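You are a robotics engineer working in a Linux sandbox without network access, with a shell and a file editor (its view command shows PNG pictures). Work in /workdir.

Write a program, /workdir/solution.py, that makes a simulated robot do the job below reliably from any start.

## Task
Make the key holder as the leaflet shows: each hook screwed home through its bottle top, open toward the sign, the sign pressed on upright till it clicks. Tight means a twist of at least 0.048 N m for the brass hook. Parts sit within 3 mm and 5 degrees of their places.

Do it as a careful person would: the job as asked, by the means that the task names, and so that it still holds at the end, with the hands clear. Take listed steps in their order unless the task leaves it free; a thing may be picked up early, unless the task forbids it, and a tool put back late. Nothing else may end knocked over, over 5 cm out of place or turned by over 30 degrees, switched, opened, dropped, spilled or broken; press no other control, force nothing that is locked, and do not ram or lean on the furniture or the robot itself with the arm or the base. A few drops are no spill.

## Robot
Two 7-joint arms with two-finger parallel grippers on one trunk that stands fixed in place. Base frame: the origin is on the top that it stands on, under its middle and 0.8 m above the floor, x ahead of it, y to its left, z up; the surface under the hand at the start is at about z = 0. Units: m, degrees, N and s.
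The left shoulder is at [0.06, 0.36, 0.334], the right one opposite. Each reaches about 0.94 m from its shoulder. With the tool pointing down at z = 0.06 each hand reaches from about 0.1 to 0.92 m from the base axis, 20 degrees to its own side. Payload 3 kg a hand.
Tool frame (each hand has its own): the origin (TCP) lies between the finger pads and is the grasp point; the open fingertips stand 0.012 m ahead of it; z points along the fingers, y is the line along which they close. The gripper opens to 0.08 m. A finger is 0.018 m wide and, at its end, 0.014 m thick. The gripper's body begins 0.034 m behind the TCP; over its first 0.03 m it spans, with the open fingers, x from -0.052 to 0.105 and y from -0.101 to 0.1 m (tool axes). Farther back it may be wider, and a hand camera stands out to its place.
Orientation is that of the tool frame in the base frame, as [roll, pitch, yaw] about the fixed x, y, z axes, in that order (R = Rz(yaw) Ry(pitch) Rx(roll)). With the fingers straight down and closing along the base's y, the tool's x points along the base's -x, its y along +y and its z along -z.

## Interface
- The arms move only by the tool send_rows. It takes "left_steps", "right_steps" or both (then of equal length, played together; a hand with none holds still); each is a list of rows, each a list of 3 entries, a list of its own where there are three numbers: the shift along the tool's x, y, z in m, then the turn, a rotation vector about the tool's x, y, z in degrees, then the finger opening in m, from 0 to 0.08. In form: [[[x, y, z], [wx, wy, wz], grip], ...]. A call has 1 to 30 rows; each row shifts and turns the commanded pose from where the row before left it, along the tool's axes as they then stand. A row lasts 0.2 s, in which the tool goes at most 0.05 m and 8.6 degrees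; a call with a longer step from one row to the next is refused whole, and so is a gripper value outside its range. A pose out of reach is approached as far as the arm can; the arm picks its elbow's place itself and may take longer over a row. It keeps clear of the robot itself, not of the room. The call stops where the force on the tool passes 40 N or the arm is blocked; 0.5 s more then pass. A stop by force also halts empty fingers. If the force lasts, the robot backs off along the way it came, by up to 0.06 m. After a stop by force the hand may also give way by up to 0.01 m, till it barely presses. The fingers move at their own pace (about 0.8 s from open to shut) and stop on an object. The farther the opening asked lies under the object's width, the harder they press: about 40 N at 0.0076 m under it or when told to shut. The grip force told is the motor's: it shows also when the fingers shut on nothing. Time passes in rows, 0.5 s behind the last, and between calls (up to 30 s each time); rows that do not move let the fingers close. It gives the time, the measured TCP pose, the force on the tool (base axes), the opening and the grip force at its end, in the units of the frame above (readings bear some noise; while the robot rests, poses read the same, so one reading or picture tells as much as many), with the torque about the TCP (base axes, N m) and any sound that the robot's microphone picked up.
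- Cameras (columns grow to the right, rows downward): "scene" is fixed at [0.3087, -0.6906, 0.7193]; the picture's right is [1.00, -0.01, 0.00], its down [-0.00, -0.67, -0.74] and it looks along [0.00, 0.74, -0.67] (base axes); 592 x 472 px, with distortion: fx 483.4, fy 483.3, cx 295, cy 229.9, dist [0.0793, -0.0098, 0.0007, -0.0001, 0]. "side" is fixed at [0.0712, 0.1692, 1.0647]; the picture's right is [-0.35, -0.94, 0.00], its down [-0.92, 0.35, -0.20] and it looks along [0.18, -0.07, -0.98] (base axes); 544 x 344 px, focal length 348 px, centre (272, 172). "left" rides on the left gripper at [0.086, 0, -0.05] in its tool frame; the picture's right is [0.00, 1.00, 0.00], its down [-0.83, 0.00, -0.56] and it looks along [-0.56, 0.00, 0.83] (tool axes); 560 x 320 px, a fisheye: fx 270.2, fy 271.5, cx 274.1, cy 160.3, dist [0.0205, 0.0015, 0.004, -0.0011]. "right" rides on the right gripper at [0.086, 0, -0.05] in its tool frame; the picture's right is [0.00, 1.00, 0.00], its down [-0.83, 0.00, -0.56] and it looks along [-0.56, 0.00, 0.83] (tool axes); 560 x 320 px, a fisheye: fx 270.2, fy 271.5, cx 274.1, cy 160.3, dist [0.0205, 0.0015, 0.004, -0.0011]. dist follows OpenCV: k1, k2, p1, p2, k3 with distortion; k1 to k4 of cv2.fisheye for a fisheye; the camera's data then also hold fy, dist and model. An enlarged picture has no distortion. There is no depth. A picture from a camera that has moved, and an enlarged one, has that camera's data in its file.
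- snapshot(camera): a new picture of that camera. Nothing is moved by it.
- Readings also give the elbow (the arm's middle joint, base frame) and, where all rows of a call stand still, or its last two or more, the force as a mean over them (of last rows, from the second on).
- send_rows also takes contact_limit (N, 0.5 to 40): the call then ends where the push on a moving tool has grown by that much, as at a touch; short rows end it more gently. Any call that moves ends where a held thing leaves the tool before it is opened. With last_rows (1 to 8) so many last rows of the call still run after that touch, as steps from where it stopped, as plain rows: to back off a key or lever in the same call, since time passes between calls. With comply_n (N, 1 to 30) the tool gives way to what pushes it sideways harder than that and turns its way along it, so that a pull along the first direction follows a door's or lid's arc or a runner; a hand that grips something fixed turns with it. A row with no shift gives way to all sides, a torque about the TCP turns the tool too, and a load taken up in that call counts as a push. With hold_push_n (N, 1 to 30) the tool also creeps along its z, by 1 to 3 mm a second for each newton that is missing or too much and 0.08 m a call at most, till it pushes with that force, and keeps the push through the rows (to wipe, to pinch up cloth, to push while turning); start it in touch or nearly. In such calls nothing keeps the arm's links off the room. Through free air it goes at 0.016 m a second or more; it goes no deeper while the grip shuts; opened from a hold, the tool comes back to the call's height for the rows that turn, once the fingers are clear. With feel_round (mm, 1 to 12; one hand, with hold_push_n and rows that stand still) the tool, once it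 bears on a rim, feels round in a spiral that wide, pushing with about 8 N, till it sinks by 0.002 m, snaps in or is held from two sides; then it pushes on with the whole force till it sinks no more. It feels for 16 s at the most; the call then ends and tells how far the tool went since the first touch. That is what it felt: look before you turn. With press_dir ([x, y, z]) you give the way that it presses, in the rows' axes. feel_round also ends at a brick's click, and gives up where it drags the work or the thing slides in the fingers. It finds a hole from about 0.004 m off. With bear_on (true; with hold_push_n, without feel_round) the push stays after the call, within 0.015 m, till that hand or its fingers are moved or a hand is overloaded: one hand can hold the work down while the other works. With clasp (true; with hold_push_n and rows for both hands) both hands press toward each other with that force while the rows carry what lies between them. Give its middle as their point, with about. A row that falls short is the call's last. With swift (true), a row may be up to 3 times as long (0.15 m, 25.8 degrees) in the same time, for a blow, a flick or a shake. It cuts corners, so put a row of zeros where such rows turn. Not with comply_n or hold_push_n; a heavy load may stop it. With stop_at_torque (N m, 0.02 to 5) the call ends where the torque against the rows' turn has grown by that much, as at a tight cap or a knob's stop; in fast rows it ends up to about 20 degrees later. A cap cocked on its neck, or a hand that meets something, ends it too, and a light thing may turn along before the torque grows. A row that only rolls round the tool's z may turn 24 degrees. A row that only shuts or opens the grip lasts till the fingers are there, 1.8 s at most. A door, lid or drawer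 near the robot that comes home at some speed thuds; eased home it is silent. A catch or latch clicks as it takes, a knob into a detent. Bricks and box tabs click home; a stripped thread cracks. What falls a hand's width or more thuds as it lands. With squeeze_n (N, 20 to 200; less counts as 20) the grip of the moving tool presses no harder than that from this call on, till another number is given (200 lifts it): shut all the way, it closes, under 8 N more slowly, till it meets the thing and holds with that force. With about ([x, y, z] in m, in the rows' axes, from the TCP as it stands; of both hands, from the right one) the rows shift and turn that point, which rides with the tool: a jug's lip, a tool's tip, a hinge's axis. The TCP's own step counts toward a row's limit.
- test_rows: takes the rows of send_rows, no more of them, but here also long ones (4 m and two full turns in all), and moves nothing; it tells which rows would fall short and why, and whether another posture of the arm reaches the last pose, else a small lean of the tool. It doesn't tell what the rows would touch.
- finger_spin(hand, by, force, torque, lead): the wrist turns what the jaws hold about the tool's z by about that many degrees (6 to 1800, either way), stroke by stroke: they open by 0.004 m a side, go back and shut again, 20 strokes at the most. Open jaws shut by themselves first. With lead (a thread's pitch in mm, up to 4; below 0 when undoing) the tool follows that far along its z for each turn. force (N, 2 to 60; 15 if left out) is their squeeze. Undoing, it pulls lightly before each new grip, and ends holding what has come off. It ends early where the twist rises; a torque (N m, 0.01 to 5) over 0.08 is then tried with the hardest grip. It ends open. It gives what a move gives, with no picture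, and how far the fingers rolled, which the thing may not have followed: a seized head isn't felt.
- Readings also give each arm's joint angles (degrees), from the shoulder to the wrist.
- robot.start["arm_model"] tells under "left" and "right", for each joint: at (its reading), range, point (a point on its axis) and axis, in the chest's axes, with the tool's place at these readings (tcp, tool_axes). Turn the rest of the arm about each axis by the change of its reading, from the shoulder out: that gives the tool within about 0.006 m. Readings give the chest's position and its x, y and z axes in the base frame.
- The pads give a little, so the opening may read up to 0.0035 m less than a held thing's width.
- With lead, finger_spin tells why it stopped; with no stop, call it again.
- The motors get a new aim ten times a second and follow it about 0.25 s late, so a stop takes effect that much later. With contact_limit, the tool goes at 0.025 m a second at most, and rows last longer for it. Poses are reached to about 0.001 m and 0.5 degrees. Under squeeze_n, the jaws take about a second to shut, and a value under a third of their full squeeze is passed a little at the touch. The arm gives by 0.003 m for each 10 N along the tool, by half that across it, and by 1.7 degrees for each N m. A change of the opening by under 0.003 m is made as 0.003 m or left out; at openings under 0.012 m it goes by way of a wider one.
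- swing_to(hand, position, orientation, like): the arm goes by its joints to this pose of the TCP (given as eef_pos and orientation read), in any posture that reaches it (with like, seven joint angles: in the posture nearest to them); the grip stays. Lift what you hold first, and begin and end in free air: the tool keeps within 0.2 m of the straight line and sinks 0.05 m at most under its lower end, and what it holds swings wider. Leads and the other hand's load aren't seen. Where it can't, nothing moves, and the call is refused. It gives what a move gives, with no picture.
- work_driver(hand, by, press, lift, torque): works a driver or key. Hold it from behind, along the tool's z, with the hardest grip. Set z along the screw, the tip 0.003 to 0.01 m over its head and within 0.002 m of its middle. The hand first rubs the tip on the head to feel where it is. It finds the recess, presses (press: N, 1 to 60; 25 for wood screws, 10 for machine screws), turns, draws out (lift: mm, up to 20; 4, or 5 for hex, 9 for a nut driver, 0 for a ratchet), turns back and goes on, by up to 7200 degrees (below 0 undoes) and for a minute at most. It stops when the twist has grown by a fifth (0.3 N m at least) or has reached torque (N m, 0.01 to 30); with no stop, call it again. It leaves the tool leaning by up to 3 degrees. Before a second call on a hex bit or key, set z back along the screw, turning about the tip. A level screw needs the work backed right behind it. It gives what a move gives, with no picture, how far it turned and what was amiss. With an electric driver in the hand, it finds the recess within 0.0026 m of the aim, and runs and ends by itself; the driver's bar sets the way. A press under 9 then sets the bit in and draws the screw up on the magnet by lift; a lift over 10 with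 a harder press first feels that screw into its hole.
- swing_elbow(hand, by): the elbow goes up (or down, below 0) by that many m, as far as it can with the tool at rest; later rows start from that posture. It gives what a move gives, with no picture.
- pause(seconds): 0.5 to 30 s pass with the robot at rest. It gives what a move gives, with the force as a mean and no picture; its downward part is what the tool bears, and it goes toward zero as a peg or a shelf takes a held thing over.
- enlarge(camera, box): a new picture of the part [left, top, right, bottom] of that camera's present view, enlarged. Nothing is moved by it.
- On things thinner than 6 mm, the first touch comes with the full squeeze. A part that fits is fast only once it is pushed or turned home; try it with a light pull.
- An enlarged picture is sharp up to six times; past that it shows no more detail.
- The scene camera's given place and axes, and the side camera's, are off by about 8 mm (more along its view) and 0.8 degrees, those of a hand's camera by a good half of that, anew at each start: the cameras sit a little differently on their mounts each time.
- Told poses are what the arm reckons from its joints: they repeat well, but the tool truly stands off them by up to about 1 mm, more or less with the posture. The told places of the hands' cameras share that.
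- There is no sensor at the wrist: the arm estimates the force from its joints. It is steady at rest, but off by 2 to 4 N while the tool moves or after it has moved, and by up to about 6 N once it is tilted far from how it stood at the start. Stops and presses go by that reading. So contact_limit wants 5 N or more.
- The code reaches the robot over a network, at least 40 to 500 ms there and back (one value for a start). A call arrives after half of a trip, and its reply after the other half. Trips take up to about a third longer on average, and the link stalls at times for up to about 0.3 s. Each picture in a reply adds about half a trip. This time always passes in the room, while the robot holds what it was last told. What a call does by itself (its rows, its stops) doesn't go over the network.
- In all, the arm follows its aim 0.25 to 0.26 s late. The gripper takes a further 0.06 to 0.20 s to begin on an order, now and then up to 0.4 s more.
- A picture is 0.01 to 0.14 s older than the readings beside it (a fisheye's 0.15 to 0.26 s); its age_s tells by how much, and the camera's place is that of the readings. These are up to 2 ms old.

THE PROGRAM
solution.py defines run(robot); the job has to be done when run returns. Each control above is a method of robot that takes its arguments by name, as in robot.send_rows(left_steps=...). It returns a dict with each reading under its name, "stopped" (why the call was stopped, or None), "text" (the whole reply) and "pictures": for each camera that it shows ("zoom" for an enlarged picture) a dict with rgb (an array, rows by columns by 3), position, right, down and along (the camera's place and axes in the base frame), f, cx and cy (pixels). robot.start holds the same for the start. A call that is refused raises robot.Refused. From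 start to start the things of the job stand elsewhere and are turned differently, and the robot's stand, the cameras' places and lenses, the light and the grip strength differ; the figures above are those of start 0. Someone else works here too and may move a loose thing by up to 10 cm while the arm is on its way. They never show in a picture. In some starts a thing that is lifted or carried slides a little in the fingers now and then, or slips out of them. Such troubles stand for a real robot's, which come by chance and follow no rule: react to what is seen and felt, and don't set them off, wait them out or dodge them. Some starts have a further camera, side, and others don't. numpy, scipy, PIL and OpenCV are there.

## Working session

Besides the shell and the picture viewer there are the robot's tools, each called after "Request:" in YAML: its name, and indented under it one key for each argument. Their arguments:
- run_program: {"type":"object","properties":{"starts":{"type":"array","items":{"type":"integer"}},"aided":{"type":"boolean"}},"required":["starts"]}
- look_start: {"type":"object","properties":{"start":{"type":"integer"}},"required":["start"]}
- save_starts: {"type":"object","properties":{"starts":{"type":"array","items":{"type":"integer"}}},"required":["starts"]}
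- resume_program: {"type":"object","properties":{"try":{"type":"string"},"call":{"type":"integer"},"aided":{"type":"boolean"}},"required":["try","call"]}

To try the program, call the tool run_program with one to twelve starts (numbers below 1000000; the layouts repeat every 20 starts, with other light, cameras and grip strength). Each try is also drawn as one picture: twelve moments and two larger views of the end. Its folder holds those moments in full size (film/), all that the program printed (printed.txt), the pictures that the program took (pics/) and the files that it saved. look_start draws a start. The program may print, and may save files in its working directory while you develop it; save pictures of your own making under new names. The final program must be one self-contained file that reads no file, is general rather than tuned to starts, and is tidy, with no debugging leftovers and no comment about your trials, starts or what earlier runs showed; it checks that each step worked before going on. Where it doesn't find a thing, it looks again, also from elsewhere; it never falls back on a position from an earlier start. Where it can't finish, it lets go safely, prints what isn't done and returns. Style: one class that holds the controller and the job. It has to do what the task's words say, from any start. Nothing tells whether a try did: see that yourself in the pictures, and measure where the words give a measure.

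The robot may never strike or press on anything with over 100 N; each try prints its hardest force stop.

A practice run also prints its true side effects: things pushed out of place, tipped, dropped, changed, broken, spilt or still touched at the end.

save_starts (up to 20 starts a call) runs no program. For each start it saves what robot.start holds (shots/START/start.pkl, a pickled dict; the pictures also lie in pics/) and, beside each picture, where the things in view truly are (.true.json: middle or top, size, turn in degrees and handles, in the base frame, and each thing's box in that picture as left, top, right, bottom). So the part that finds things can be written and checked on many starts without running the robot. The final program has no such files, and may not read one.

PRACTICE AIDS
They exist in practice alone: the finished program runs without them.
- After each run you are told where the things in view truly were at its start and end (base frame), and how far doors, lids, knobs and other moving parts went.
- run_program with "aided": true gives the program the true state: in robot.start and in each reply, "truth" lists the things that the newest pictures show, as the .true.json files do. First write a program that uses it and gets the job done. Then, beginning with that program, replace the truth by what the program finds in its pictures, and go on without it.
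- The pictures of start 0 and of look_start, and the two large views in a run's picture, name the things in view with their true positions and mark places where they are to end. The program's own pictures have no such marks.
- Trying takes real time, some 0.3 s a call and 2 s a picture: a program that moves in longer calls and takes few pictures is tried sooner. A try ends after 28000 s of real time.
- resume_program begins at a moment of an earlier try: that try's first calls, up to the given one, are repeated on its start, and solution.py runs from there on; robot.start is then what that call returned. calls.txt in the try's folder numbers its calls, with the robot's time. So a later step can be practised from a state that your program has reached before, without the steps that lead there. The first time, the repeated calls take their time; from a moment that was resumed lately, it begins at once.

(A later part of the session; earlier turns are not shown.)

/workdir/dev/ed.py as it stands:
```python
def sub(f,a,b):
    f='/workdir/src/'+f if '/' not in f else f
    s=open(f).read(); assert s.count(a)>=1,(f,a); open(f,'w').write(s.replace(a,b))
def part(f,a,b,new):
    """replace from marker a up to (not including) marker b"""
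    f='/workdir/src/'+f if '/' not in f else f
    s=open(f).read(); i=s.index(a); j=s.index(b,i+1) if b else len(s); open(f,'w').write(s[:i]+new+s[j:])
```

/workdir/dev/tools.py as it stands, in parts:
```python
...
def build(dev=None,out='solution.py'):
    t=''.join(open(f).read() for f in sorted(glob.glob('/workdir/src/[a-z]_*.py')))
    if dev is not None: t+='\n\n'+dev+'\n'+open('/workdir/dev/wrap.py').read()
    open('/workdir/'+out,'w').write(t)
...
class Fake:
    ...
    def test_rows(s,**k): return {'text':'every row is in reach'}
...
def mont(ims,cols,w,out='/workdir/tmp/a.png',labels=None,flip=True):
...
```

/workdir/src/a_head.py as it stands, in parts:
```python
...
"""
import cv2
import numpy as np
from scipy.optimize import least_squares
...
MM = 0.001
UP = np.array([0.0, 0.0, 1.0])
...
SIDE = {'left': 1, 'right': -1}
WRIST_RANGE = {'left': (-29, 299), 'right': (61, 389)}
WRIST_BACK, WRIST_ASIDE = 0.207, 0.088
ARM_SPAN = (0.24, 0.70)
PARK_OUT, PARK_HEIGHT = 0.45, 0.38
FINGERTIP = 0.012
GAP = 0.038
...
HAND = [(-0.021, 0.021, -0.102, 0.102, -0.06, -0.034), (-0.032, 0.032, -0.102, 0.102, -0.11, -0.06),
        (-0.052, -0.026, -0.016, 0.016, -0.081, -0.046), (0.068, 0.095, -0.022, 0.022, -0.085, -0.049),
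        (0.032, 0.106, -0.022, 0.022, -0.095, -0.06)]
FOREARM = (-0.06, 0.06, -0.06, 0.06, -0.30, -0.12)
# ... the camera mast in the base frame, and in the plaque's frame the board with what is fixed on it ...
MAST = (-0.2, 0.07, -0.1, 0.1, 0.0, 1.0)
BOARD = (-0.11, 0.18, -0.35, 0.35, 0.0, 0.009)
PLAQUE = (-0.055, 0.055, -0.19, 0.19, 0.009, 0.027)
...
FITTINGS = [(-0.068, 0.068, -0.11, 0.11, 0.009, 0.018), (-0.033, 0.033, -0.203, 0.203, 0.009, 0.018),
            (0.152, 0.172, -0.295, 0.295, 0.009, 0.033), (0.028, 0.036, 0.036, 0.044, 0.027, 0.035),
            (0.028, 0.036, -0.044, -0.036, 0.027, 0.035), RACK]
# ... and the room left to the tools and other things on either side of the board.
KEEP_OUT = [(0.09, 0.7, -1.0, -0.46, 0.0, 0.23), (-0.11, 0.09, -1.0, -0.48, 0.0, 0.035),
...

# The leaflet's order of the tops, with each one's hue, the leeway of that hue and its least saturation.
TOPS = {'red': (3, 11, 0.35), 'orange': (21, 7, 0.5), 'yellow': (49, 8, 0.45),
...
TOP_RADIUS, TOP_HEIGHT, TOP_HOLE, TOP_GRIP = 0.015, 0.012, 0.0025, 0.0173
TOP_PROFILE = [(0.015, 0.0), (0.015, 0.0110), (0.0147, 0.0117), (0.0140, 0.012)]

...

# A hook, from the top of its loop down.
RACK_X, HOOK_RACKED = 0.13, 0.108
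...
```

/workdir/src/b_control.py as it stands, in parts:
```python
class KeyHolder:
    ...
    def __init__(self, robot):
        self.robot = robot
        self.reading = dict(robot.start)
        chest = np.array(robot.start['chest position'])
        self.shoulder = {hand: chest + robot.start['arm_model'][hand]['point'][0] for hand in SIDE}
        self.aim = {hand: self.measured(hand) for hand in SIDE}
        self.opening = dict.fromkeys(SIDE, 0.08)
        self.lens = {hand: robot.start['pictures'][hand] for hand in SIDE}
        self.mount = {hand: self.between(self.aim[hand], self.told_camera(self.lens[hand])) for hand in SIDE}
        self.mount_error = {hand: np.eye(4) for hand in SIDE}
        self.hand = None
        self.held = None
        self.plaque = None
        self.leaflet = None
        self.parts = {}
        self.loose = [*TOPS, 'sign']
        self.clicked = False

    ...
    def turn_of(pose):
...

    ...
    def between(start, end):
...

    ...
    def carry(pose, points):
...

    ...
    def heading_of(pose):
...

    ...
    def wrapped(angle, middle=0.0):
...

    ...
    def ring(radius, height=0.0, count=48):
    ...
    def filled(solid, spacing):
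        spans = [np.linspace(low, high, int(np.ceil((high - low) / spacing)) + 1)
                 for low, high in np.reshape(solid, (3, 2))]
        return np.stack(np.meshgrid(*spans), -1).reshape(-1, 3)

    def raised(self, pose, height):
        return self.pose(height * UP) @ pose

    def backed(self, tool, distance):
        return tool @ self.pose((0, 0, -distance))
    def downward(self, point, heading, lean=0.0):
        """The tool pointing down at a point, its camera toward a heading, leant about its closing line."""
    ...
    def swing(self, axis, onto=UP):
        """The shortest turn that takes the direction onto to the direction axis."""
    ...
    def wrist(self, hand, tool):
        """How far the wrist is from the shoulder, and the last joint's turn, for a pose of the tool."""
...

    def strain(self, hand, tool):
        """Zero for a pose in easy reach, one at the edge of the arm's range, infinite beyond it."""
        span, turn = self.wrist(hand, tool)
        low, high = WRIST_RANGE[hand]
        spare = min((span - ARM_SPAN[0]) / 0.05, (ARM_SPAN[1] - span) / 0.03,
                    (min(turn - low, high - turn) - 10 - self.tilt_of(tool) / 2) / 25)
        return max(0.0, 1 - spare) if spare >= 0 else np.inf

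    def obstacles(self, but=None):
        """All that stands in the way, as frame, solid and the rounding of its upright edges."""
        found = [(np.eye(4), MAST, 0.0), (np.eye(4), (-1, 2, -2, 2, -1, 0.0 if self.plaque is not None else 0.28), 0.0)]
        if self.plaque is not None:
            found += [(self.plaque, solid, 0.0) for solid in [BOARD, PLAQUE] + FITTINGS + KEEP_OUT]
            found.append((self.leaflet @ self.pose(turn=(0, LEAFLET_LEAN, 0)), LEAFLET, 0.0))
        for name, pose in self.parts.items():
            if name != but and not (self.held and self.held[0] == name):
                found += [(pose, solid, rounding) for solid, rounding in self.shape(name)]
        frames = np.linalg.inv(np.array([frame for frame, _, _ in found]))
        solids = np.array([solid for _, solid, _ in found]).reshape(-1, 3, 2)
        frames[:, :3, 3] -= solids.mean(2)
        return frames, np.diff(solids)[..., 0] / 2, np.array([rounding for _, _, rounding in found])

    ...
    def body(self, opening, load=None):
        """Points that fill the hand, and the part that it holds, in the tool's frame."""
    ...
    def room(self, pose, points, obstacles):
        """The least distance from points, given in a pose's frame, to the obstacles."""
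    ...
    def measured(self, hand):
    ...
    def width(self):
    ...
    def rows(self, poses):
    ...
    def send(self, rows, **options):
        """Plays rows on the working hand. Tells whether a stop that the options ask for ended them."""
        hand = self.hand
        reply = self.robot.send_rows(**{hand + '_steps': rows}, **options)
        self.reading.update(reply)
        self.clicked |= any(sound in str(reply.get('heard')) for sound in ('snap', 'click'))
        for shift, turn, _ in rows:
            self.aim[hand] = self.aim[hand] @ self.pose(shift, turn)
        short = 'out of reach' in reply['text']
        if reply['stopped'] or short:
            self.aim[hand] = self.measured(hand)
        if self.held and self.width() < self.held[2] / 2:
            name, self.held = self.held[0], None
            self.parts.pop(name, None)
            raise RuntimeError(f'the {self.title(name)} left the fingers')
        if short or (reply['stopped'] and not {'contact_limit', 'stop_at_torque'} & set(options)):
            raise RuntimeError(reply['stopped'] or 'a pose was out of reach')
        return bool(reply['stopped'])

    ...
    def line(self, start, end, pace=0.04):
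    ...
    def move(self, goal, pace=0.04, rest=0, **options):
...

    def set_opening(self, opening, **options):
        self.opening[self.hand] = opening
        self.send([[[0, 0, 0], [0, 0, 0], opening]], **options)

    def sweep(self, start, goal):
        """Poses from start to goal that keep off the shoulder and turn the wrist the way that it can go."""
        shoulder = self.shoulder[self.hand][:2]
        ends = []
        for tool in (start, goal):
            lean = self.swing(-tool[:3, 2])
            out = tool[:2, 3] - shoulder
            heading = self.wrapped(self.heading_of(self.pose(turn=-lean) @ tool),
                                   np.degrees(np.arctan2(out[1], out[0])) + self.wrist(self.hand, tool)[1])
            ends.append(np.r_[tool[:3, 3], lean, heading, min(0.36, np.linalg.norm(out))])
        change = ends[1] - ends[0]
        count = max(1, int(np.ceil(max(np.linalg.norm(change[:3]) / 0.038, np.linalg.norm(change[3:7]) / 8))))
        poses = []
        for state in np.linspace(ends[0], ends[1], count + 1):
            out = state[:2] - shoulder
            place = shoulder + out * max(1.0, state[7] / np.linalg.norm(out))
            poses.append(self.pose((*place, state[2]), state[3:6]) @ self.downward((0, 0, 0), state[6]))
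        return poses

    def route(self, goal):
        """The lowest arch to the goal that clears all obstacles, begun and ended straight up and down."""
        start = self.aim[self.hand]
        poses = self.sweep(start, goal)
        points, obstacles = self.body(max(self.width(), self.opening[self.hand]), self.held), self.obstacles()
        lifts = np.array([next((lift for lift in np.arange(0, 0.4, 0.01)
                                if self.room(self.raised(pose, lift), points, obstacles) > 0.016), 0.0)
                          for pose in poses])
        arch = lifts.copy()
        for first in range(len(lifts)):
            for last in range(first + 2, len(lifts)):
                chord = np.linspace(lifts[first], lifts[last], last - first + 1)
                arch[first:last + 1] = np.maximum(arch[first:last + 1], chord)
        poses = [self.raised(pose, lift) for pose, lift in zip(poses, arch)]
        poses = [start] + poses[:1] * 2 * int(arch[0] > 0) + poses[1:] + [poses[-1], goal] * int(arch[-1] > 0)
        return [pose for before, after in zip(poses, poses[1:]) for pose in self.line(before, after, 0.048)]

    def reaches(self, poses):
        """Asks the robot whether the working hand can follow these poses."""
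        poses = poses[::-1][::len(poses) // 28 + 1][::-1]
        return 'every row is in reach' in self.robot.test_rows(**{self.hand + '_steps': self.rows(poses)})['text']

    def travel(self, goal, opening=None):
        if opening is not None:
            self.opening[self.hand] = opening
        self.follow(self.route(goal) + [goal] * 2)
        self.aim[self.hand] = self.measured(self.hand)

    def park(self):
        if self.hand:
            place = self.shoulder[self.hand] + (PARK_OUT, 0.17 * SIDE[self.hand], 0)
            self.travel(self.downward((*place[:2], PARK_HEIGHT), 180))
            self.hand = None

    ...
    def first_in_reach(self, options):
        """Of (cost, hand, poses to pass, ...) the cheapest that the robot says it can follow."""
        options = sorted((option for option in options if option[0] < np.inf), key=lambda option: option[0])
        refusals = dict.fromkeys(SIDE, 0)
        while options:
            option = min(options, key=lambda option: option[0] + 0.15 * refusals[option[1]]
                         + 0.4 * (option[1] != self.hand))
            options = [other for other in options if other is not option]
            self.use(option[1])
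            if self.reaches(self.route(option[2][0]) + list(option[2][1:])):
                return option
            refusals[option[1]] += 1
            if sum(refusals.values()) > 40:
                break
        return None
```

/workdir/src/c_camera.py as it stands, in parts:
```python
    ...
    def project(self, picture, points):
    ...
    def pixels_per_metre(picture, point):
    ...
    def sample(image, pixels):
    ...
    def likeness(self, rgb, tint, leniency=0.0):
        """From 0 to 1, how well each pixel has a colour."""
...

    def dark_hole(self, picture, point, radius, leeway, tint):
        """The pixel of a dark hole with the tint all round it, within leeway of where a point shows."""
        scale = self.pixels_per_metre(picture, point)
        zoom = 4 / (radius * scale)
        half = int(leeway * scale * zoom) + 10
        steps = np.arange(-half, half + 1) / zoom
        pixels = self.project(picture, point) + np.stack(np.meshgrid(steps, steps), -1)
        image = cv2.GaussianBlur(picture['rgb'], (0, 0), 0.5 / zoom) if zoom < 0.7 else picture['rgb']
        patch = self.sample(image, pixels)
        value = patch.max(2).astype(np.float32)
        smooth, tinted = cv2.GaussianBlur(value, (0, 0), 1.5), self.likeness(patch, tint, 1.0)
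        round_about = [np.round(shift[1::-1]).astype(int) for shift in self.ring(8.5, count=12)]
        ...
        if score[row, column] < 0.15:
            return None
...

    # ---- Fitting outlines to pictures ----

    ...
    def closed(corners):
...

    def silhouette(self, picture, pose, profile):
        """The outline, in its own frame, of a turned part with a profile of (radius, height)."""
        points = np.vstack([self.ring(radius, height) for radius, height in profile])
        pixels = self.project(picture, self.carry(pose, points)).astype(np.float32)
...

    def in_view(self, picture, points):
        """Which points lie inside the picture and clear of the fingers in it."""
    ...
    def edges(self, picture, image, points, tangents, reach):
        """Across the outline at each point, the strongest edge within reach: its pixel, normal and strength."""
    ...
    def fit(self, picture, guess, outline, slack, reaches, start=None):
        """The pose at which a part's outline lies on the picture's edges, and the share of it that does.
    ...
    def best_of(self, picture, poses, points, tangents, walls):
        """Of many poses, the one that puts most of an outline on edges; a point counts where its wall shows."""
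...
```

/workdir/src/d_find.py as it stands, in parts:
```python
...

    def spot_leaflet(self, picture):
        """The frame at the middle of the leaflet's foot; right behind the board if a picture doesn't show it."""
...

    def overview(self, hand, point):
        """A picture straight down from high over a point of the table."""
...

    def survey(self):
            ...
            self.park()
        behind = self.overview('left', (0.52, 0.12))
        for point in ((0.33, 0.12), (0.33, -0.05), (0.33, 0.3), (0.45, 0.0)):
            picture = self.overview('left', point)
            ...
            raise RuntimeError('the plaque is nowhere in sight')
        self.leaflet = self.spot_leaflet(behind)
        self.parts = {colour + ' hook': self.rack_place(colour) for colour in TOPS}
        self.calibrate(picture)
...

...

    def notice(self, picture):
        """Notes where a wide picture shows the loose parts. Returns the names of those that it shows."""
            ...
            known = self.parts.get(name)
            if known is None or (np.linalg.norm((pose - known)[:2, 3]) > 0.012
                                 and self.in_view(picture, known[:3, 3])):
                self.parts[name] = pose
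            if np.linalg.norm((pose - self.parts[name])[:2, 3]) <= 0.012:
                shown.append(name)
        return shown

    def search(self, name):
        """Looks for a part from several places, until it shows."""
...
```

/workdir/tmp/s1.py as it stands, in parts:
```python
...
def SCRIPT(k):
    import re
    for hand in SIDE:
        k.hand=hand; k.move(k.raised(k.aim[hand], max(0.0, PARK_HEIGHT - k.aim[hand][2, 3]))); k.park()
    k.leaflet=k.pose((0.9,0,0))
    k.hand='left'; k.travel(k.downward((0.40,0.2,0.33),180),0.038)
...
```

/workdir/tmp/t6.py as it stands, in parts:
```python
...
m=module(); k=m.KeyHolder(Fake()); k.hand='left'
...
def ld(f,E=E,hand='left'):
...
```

View /workdir/tmp/a.png

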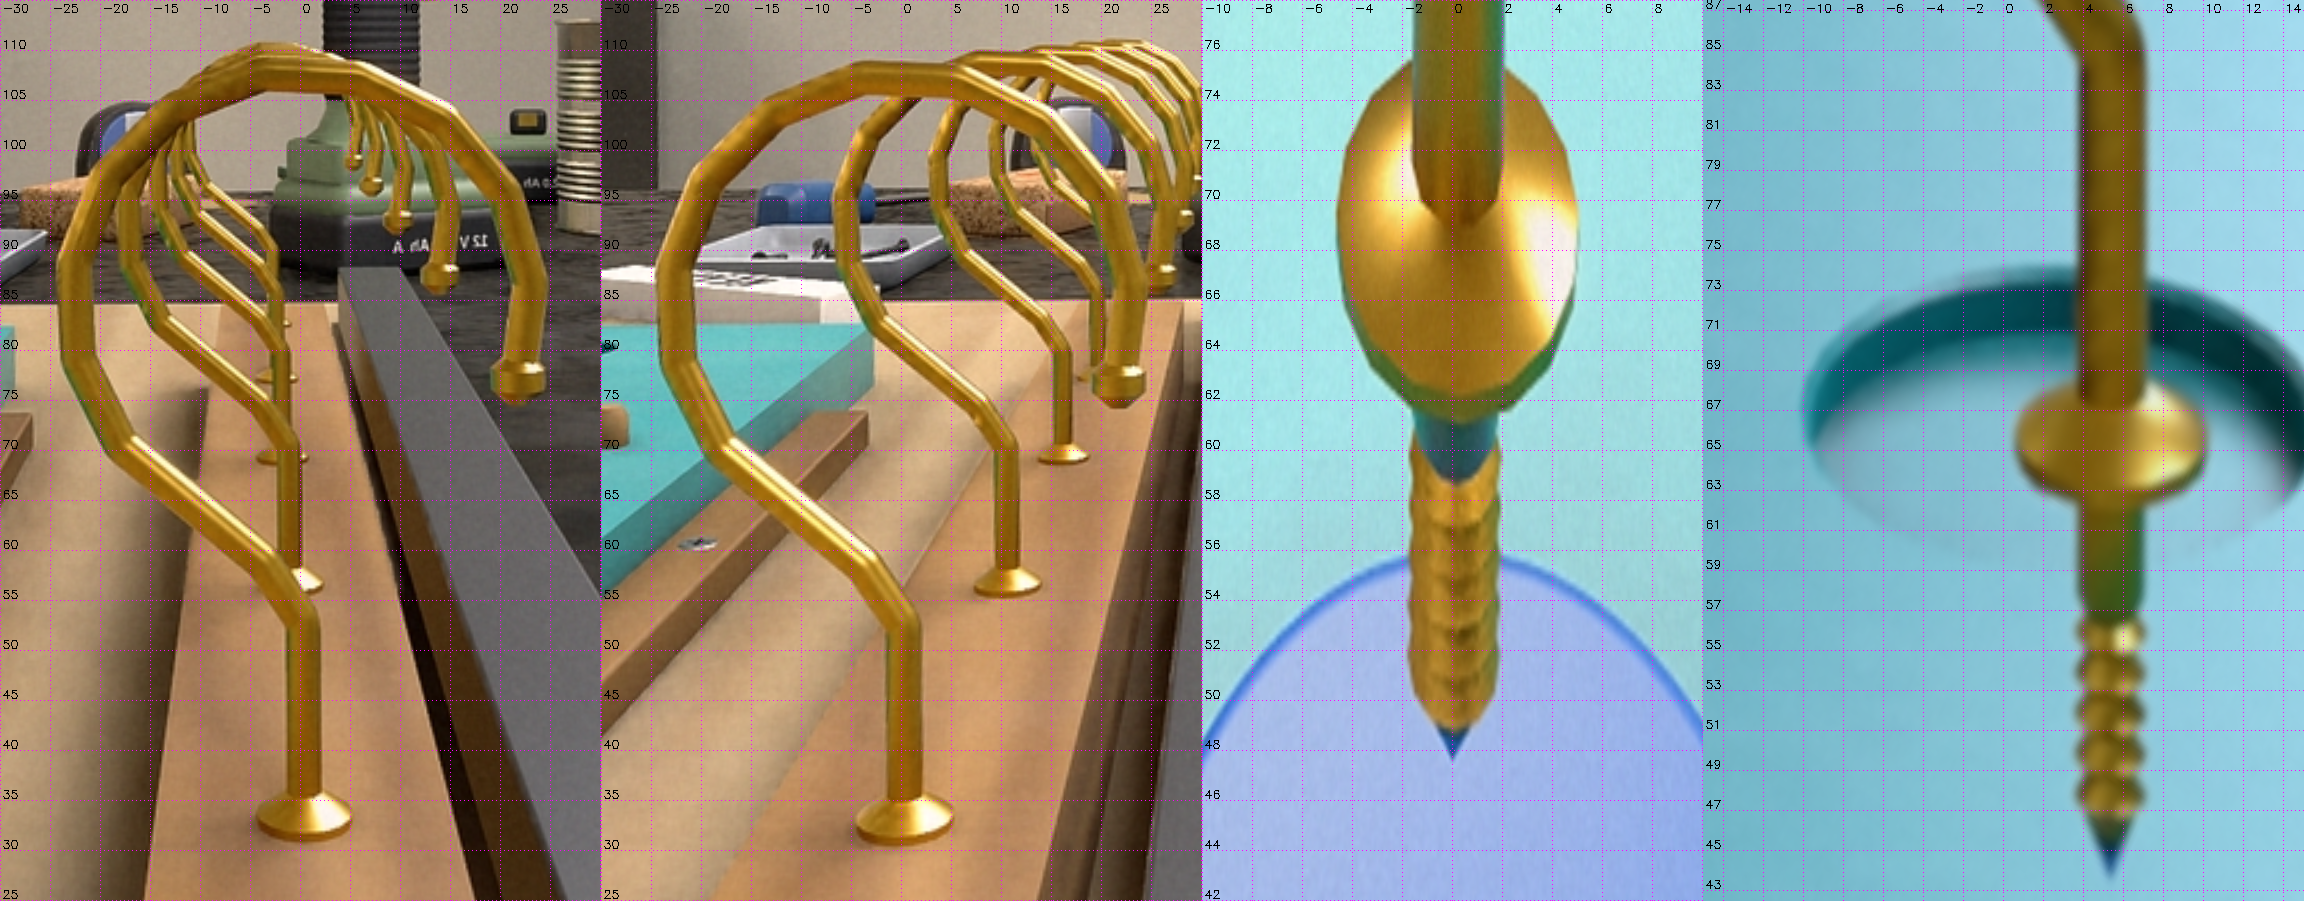

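```bash
cd /workdir
python3 - <<'P'
import sys; sys.path.insert(0,'dev')
from ed import *
# ---- head
sub('a_head.py',"ARM_SPAN = (0.24, 0.70)\nPARK_OUT, PARK_HEIGHT = 0.45, 0.38\n","ARM_SPAN = (0.2, 0.705)\nUPRIGHT_RADIUS = 0.091\nPARK_OUT, PARK_ASIDE, PARK_HEIGHT = 0.37, 0.24, 0.38\n")
sub('a_head.py',"""# ... the camera mast in the base frame, and in the plaque's frame the board with what is fixed on it ...
MAST = (-0.2, 0.07, -0.1, 0.1, 0.0, 1.0)
""","""# ... in the plaque's frame the board with what is fixed on it ...
""")
part('a_head.py',"# ... and the room left","# The leaflet's order",'''# ... and the room left to the things on either side of the board, and to the leaflet that leans behind it.
KEEP_OUT = [(0.09, 0.7, -1.0, -0.46, 0.0, 0.23), (-0.11, 0.09, -1.0, -0.48, 0.0, 0.035),
            (-0.15, 0.7, 0.45, 1.0, 0.0, 0.035)]
LEAFLET, LEAFLET_X, LEAFLET_LEAN = (0.0, 0.3, -0.25, 0.5, -0.1, 0.315), 0.215, 28

''')
sub('a_head.py',"TOP_PROFILE = [(0.015, 0.0), (0.015, 0.0110), (0.0147, 0.0117), (0.0140, 0.012)]","TOP_PROFILE = [(0.0149, 0.0), (0.0147, 0.011), (0.01455, 0.0116), (0.0137, 0.012)]")
part('a_head.py',"# A hook, from",None,'''# A hook, from the top of its loop down, with x the way that it is open.
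RACK_X, HOOK_RACKED, HOOK_SET = 0.13, 0.108, 0.113
HOOK_LOOP = (-0.025, 0.025, -0.005, 0.005, -0.046, 0.002)
HOOK_SHANK = (-0.005, 0.005, -0.005, 0.005, -0.096, -0.046)
WIRE_RADIUS, HOOK_TIP = 0.00165, np.array([0.0, 0.0, -0.0968])
WIRE = np.array([(x, 0, z) for x, z in (
    (21.5, -31), (22.6, -20.5), (20.1, -12.5), (14.5, -5), (5.3, -1), (-4.2, -0.5), (-13.2, -4.2), (-19.7, -11),
    (-22.7, -20), (-22.5, -29), (-18.2, -37.7), (-3.5, -49.7), (0, -55.7), (0, -73))]) * MM
COLLAR_PROFILE = [(0.00165, -0.073), (0.0048, -0.0752), (0.0048, -0.076)]
THREAD_PROFILE = [(0.00175, -0.085), (0.00175, -0.0928), (0.0001, -0.0968)]
PITCH, HALF_TURNS, PAST_HOME = 0.0005, 12, 7


''')
# ---- control
sub('b_control.py',"        self.aim = {hand: self.measured(hand) for hand in SIDE}\n","""        self.uprights = np.array([chest[:2] - (0.03, 0)] + [shoulder[:2] for shoulder in self.shoulder.values()])
        self.bulk = np.vstack([self.filled(solid, 0.04) for solid in HAND + [FOREARM]])
        self.aim = {hand: self.measured(hand) for hand in SIDE}
""")
sub('b_control.py',"        self.leaflet = None\n","")
part('b_control.py',"    def strain(","        for name, pose in self.parts.items():",'''    def elbow_room(self, hand, tool):
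        """How freely the hand moves near the robot itself: zero where it can go no nearer, one where it is free."""
        aside = np.linalg.norm(self.carry(tool, self.bulk)[:, None, :2] - self.uprights, axis=2).min()
        return min((aside - UPRIGHT_RADIUS) / 0.02, (self.wrist(hand, tool)[0] - ARM_SPAN[0]) / 0.07)

    def strain(self, hand, tool):
        """Zero for a pose in easy reach, one at the edge of the arm's range, infinite beyond it."""
        span, turn = self.wrist(hand, tool)
        low, high = WRIST_RANGE[hand]
        spare = min(self.elbow_room(hand, tool), (ARM_SPAN[1] - span) / 0.035, (min(turn - low, high - turn) - 5) / 35)
        return max(0.0, 1 - spare) if spare >= 0 else np.inf

    def obstacles(self, but=None):
        """All that stands in the way, as frame, solid and the rounding of its upright edges."""
        found = [(np.eye(4), (-1, 2, -2, 2, -1, 0.28 if self.plaque is None else 0.0), 0.0)]
        if self.plaque is not None:
            found += [(self.plaque, solid, 0.0) for solid in [BOARD, PLAQUE] + FITTINGS + KEEP_OUT]
            found.append((self.plaque @ self.pose((LEAFLET_X, 0, 0), (0, LEAFLET_LEAN, 0)), LEAFLET, 0.0))
''')
sub('b_control.py',"""        short = 'out of reach' in reply['text']
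        if reply['stopped'] or short:
""","""        short = 'out of reach' in reply['text'] and not self.close(self.aim[hand], self.measured(hand), 0.004, 3)
        if reply['stopped'] or short:
""")
sub('b_control.py',"    def raised(self, pose, height):","""    def close(self, pose, other, distance, angle):
        step = self.between(pose, other)
        return np.linalg.norm(step[:3, 3]) < distance and np.linalg.norm(self.turn_of(step)) < angle

    def raised(self, pose, height):""")
sub('b_control.py',"    def set_opening(",'''    def feel_to(self, goal, pace, enough=0.0):
        """Moves toward a goal till the tool meets something, or is near enough. Returns how far short it is left.

        The force that the arm reckons can mimic a touch, so a touch counts only if a second go gets no farther.
        """
        short = np.inf
        while self.move(goal, pace, contact_limit=8):
            before, short = short, np.linalg.norm((self.aim[self.hand] - goal)[:3, 3])
            if short <= enough or before - short < 0.8 * MM:
                return short
        return 0.0

    def set_opening(''')
part('b_control.py',"    def sweep(","    def travel(",'''    def sweep(self, start, goal):
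        """Poses from start to goal that turn the wrist the way that it can go."""
        ends = []
        for tool in (start, goal):
            lean = self.swing(-tool[:3, 2])
            out = tool[:3, 3] - WRIST_BACK * tool[:3, 2] - self.shoulder[self.hand]
            heading = self.wrapped(self.heading_of(self.pose(turn=-lean) @ tool),
                                   np.degrees(np.arctan2(out[1], out[0])) + self.wrist(self.hand, tool)[1])
            ends.append(np.r_[tool[:3, 3], lean, heading])
        change = ends[1] - ends[0]
        count = max(1, int(np.ceil(max(np.linalg.norm(change[:3]) / 0.038, np.linalg.norm(change[3:]) / 8))))
        return [self.pose(state[:3], state[3:6]) @ self.downward((0, 0, 0), state[6])
                for state in np.linspace(ends[0], ends[1], count + 1)]

    def arched(self, poses, direction, free):
        """The poses, each shifted in a direction till it is free, and then as far as makes them one arch."""
        needs = [next((shift for shift in np.arange(0, 0.4, 0.01) if free(self.pose(shift * direction) @ pose)), 0.0)
                 for pose in poses]
        arch = np.array(needs)
        for first in range(len(needs)):
            for last in range(first + 2, len(needs)):
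                chord = np.linspace(needs[first], needs[last], last - first + 1)
                arch[first:last + 1] = np.maximum(arch[first:last + 1], chord)
        return [self.pose(shift * direction) @ pose for pose, shift in zip(poses, arch)]

    def route(self, goal):
        """Poses to the goal that bow out from the robot and arch over all obstacles."""
        hand, start = self.hand, self.aim[self.hand]
        points, obstacles = self.body(max(self.width(), self.opening[hand]), self.held), self.obstacles()
        poses = self.sweep(start, goal)
        if len(poses) > 2:
            bowed = self.arched(poses, np.array([1.0, 0, 0]), lambda pose: self.elbow_room(hand, pose) > 0.6)
            poses = [start] + bowed[1:-1] + [goal]
        poses = self.arched(poses, UP, lambda pose: self.room(pose, points, obstacles) > 0.016)
        rise, fall = poses[0][2, 3] > start[2, 3] + MM, poses[-1][2, 3] > goal[2, 3] + MM
        poses = [start] + poses[:1] * 2 * int(rise) + poses[1:] + [poses[-1], goal] * int(fall)
        return [pose for before, after in zip(poses, poses[1:]) for pose in self.line(before, after, 0.048)]

    def reaches(self, poses):
        """Asks the robot whether the working hand can follow these poses, once it is clear of where it is."""
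        poses = poses[::-1][::len(poses) // 28 + 1][::-1]
        text = self.robot.test_rows(**{self.hand + '_steps': self.rows(poses)})['text']
        short = re.search(r'fall short: row (?:\\d+, )*(\\d+)', text)
        return short is None or int(short[1]) <= min(3, len(poses) - 4)

''')
sub('a_head.py',"import cv2\n","import re\n\nimport cv2\n")
sub('b_control.py',"(PARK_OUT, 0.17 * SIDE[self.hand], 0)","(PARK_OUT, PARK_ASIDE * SIDE[self.hand], 0)")
sub('b_control.py',"if sum(refusals.values()) > 40:","if sum(refusals.values()) > 60:")
# ---- camera
part('c_camera.py',"    def dark_hole(","    # ---- Fitting",'''    def find_hole(self, picture, point, radius, leeway, tint):
        """The pixel of a hole with the tint all round it, within leeway of where a point shows. Else None."""
        scale = self.pixels_per_metre(picture, point)
        zoom = 4 / (radius * scale)
        half = int(leeway * scale * zoom) + 10
        steps = np.arange(-half, half + 1) / zoom
        pixels = self.project(picture, point) + np.stack(np.meshgrid(steps, steps), -1)
        image = cv2.GaussianBlur(picture['rgb'], (0, 0), 0.5 / zoom) if zoom < 0.7 else picture['rgb']
        patch = self.sample(image, pixels).astype(np.float32)
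        smooth = cv2.GaussianBlur(patch, (0, 0), 1.5)
        around = np.array([np.roll(smooth, np.round(shift[1::-1]).astype(int), (0, 1))
                           for shift in self.ring(8.5, count=12)])
        brighter = np.maximum(np.linalg.norm(around, axis=3), np.linalg.norm(smooth, axis=2))
        score = np.min(np.linalg.norm(around - smooth, axis=3) / (brighter + 1), 0)
        score *= np.mean([self.likeness(shifted, tint, 1.0) for shifted in around], 0)
        row, column = np.add(np.unravel_index(score[9:-9, 9:-9].argmax(), score[9:-9, 9:-9].shape), 9)
        if score[row, column] < 0.15:
            return None
        near, rim = np.s_[row - 7:row + 8, column - 7:column + 8], np.median(around[:, row, column], 0)
        inward = smooth[row, column] - rim
        weights = np.clip(2 * (patch[near] - rim) @ inward / (inward @ inward + 1e-6) - 0.4, 1e-6, 1)[..., None]
        return (pixels[near] * weights).sum((0, 1)) / weights.sum()

''')
sub('c_camera.py','dark_hole','find_hole'); sub('d_find.py','dark_hole','find_hole')
s=open('src/c_camera.py').read().rstrip('\n')+'''

    def hook_outline(self, picture, pose):
        """The edges of a hook, in its own frame, that the wire itself doesn't hide from the camera."""
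        eye = self.carry(np.linalg.inv(pose), picture['eye'][:3, 3])
        wire = np.vstack([np.linspace(first, last, int(np.linalg.norm(last - first) / (2 * MM)) + 1, endpoint=False)
                          for first, last in zip(WIRE, WIRE[1:])] + [WIRE[-1:]])
        pieces = self.closed(wire)[:-1]
        aside = np.cross(pieces[:, 1] - pieces[:, 0], pieces[:, 0] - eye)[:, None]
        aside *= WIRE_RADIUS / (np.linalg.norm(aside, axis=2, keepdims=True) + 1e-12)
        thread = self.silhouette(picture, pose, THREAD_PROFILE, 8)
        pieces = np.vstack([pieces + aside, pieces - aside, self.silhouette(picture, pose, COLLAR_PROFILE, 24),
                            thread[thread[..., 2].min(1) < THREAD_PROFILE[0][1]]])
        rays = pieces.mean(1) - eye
        lengths = np.linalg.norm(rays, axis=1, keepdims=True)
        along = rays / lengths @ (wire - eye).T
        hidden = (along < lengths - 3 * MM) & (np.sum((wire - eye) ** 2, 1) - along ** 2 < (0.8 * WIRE_RADIUS) ** 2)
        return pieces[~hidden.any(1)]

    def fit_hook(self, picture, guess, moves, slack, sunk=False):
        """The pose of a hook: first the best of some moves from the guess, then by all its edges. Else None."""
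        def outline(pose):
            pieces = self.hook_outline(picture, pose)
            return pieces[pieces[..., 2].min(1) > THREAD_PROFILE[0][1]] if sunk else pieces

        pieces = outline(guess)
        pieces = pieces[self.in_view(picture, self.carry(guess, pieces.mean(1)))]
        if len(pieces) < 20:
            return None
        points, along = pieces.mean(1), pieces[:, 1] - pieces[:, 0]
        toward = self.carry(np.linalg.inv(guess), picture['eye'][:3, 3]) - points
        poses = np.array([guess @ self.pose(move[:3] * MM, move[3:]) for move in moves])
        start = self.best_of(picture, poses, points, along / np.linalg.norm(along, axis=1, keepdims=True), toward)
        pose, share = self.fit(picture, guess, outline, slack, (1.0, 0.8, 0.6, 0.45), start)
        return pose if share > 0.55 else None

'''
open('src/c_camera.py','w').write(s)
sub('c_camera.py',"def silhouette(self, picture, pose, profile):","def silhouette(self, picture, pose, profile, count=48):")
sub('c_camera.py',"points = np.vstack([self.ring(radius, height) for radius, height in profile])","points = np.vstack([self.ring(radius, height, count) for radius, height in profile])")
sub('b_control.py',"        return np.stack(np.meshgrid(*spans), -1).reshape(-1, 3)\n","""        return np.stack(np.meshgrid(*spans), -1).reshape(-1, 3)

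    @staticmethod
    def combinations(*choices):
        return np.stack(np.meshgrid(*choices), -1).reshape(-1, len(choices)).astype(float)
""")
# ---- find
part('d_find.py',"    def spot_leaflet(","    def overview(","")
sub('d_find.py',"        behind = self.overview('left', (0.52, 0.12))\n","")
sub('d_find.py',"        self.leaflet = self.spot_leaflet(behind)\n","")
sub('d_find.py',"""            if known is None or (np.linalg.norm((pose - known)[:2, 3]) > 0.012
                                 and self.in_view(picture, known[:3, 3])):
                self.parts[name] = pose
            if np.linalg.norm((pose - self.parts[name])[:2, 3]) <= 0.012:
""","""            doubt = 0.01 + 0.006 * np.linalg.norm((point - eye)[:2]) / eye[2]
            if known is None or (np.linalg.norm((pose - known)[:2, 3]) > doubt and self.in_view(picture, known[:3, 3])):
                self.parts[name] = pose
            if np.linalg.norm((pose - self.parts[name])[:2, 3]) <= doubt:
""")
s=open('dev/wrap.py').read()
i=s.index('    def spot_leaflet'); j=s.index('    def notice'); open('dev/wrap.py','w').write(s[:i]+s[j:])
P
cat > tmp/t7.py <<'P'
import sys,time; sys.path.insert(0,'dev'); sys.path.insert(0,'tmp')
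from t6 import *
ims=[]
A=np.arange
for f,kind in (('006_start0/athook','h'),('006_start0/lifted','h'),('006_start0/over','h'),('004_start0/hookside2','r')):
    p=ld('runs/'+f+'.pkl'); t=time.time()
    if kind=='h':
        g=p['tool']@k.pose(turn=(0,180,0)); r=k.fit_hook(p,g,k.combinations(0,0,A(-9,4,3),A(-2,2.1,0.5),A(-15,15.1,0.6),0),(3,0.7,3,1.5,8,1.5),'at' in f)
    else:
        g=k.pose((0.425,0.16,0.108)); r=k.fit_hook(p,g,k.combinations(A(-3,3.1,0.75),A(-3,3.1,0.75),0,0,0,A(-9,10,3)),(2,2,0.5,1,1,10),True)
    if r is None: print(f,None); r=g
    d=k.between(g,r); print(f,np.round(d[:3,3]*1e3,2),np.round(k.turn_of(d),1),'tip',np.round(k.carry(r,m.HOOK_TIP)*1e3,1),round(time.time()-t,2))
    im=p['rgb'][:,:,::-1].copy()
    for q in k.project(p,k.carry(r,k.hook_outline(p,r).mean(1))): cv2.circle(im,tuple(int(v) for v in np.round(q*16)),16,(255,0,255),-1,cv2.LINE_AA,4)
    ims.append(im)
mont(ims,4,500)
P
python3 tmp/t7.py
```

```text
006_start0/athook [-3.05 -0.11  1.85] [-0.3 -1.5 -0.1] tip [ 424.5 -140.3   13. ] 0.32
006_start0/lifted [-1.41 -0.22  1.41] [-0.1 -0.7 -0.5] tip [ 424.3 -139.9   52.9] 0.18
006_start0/over [-2.32 -0.48  1.26] [ 0.  -1.3 -0.5] tip [ 273.9 -140.9   48.4] 0.17
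004_start0/hookside2 [ 0.36  0.86 -0.17] [-0.5  0.1  0.4] tip [425.3 160.   11. ] 0.11
```

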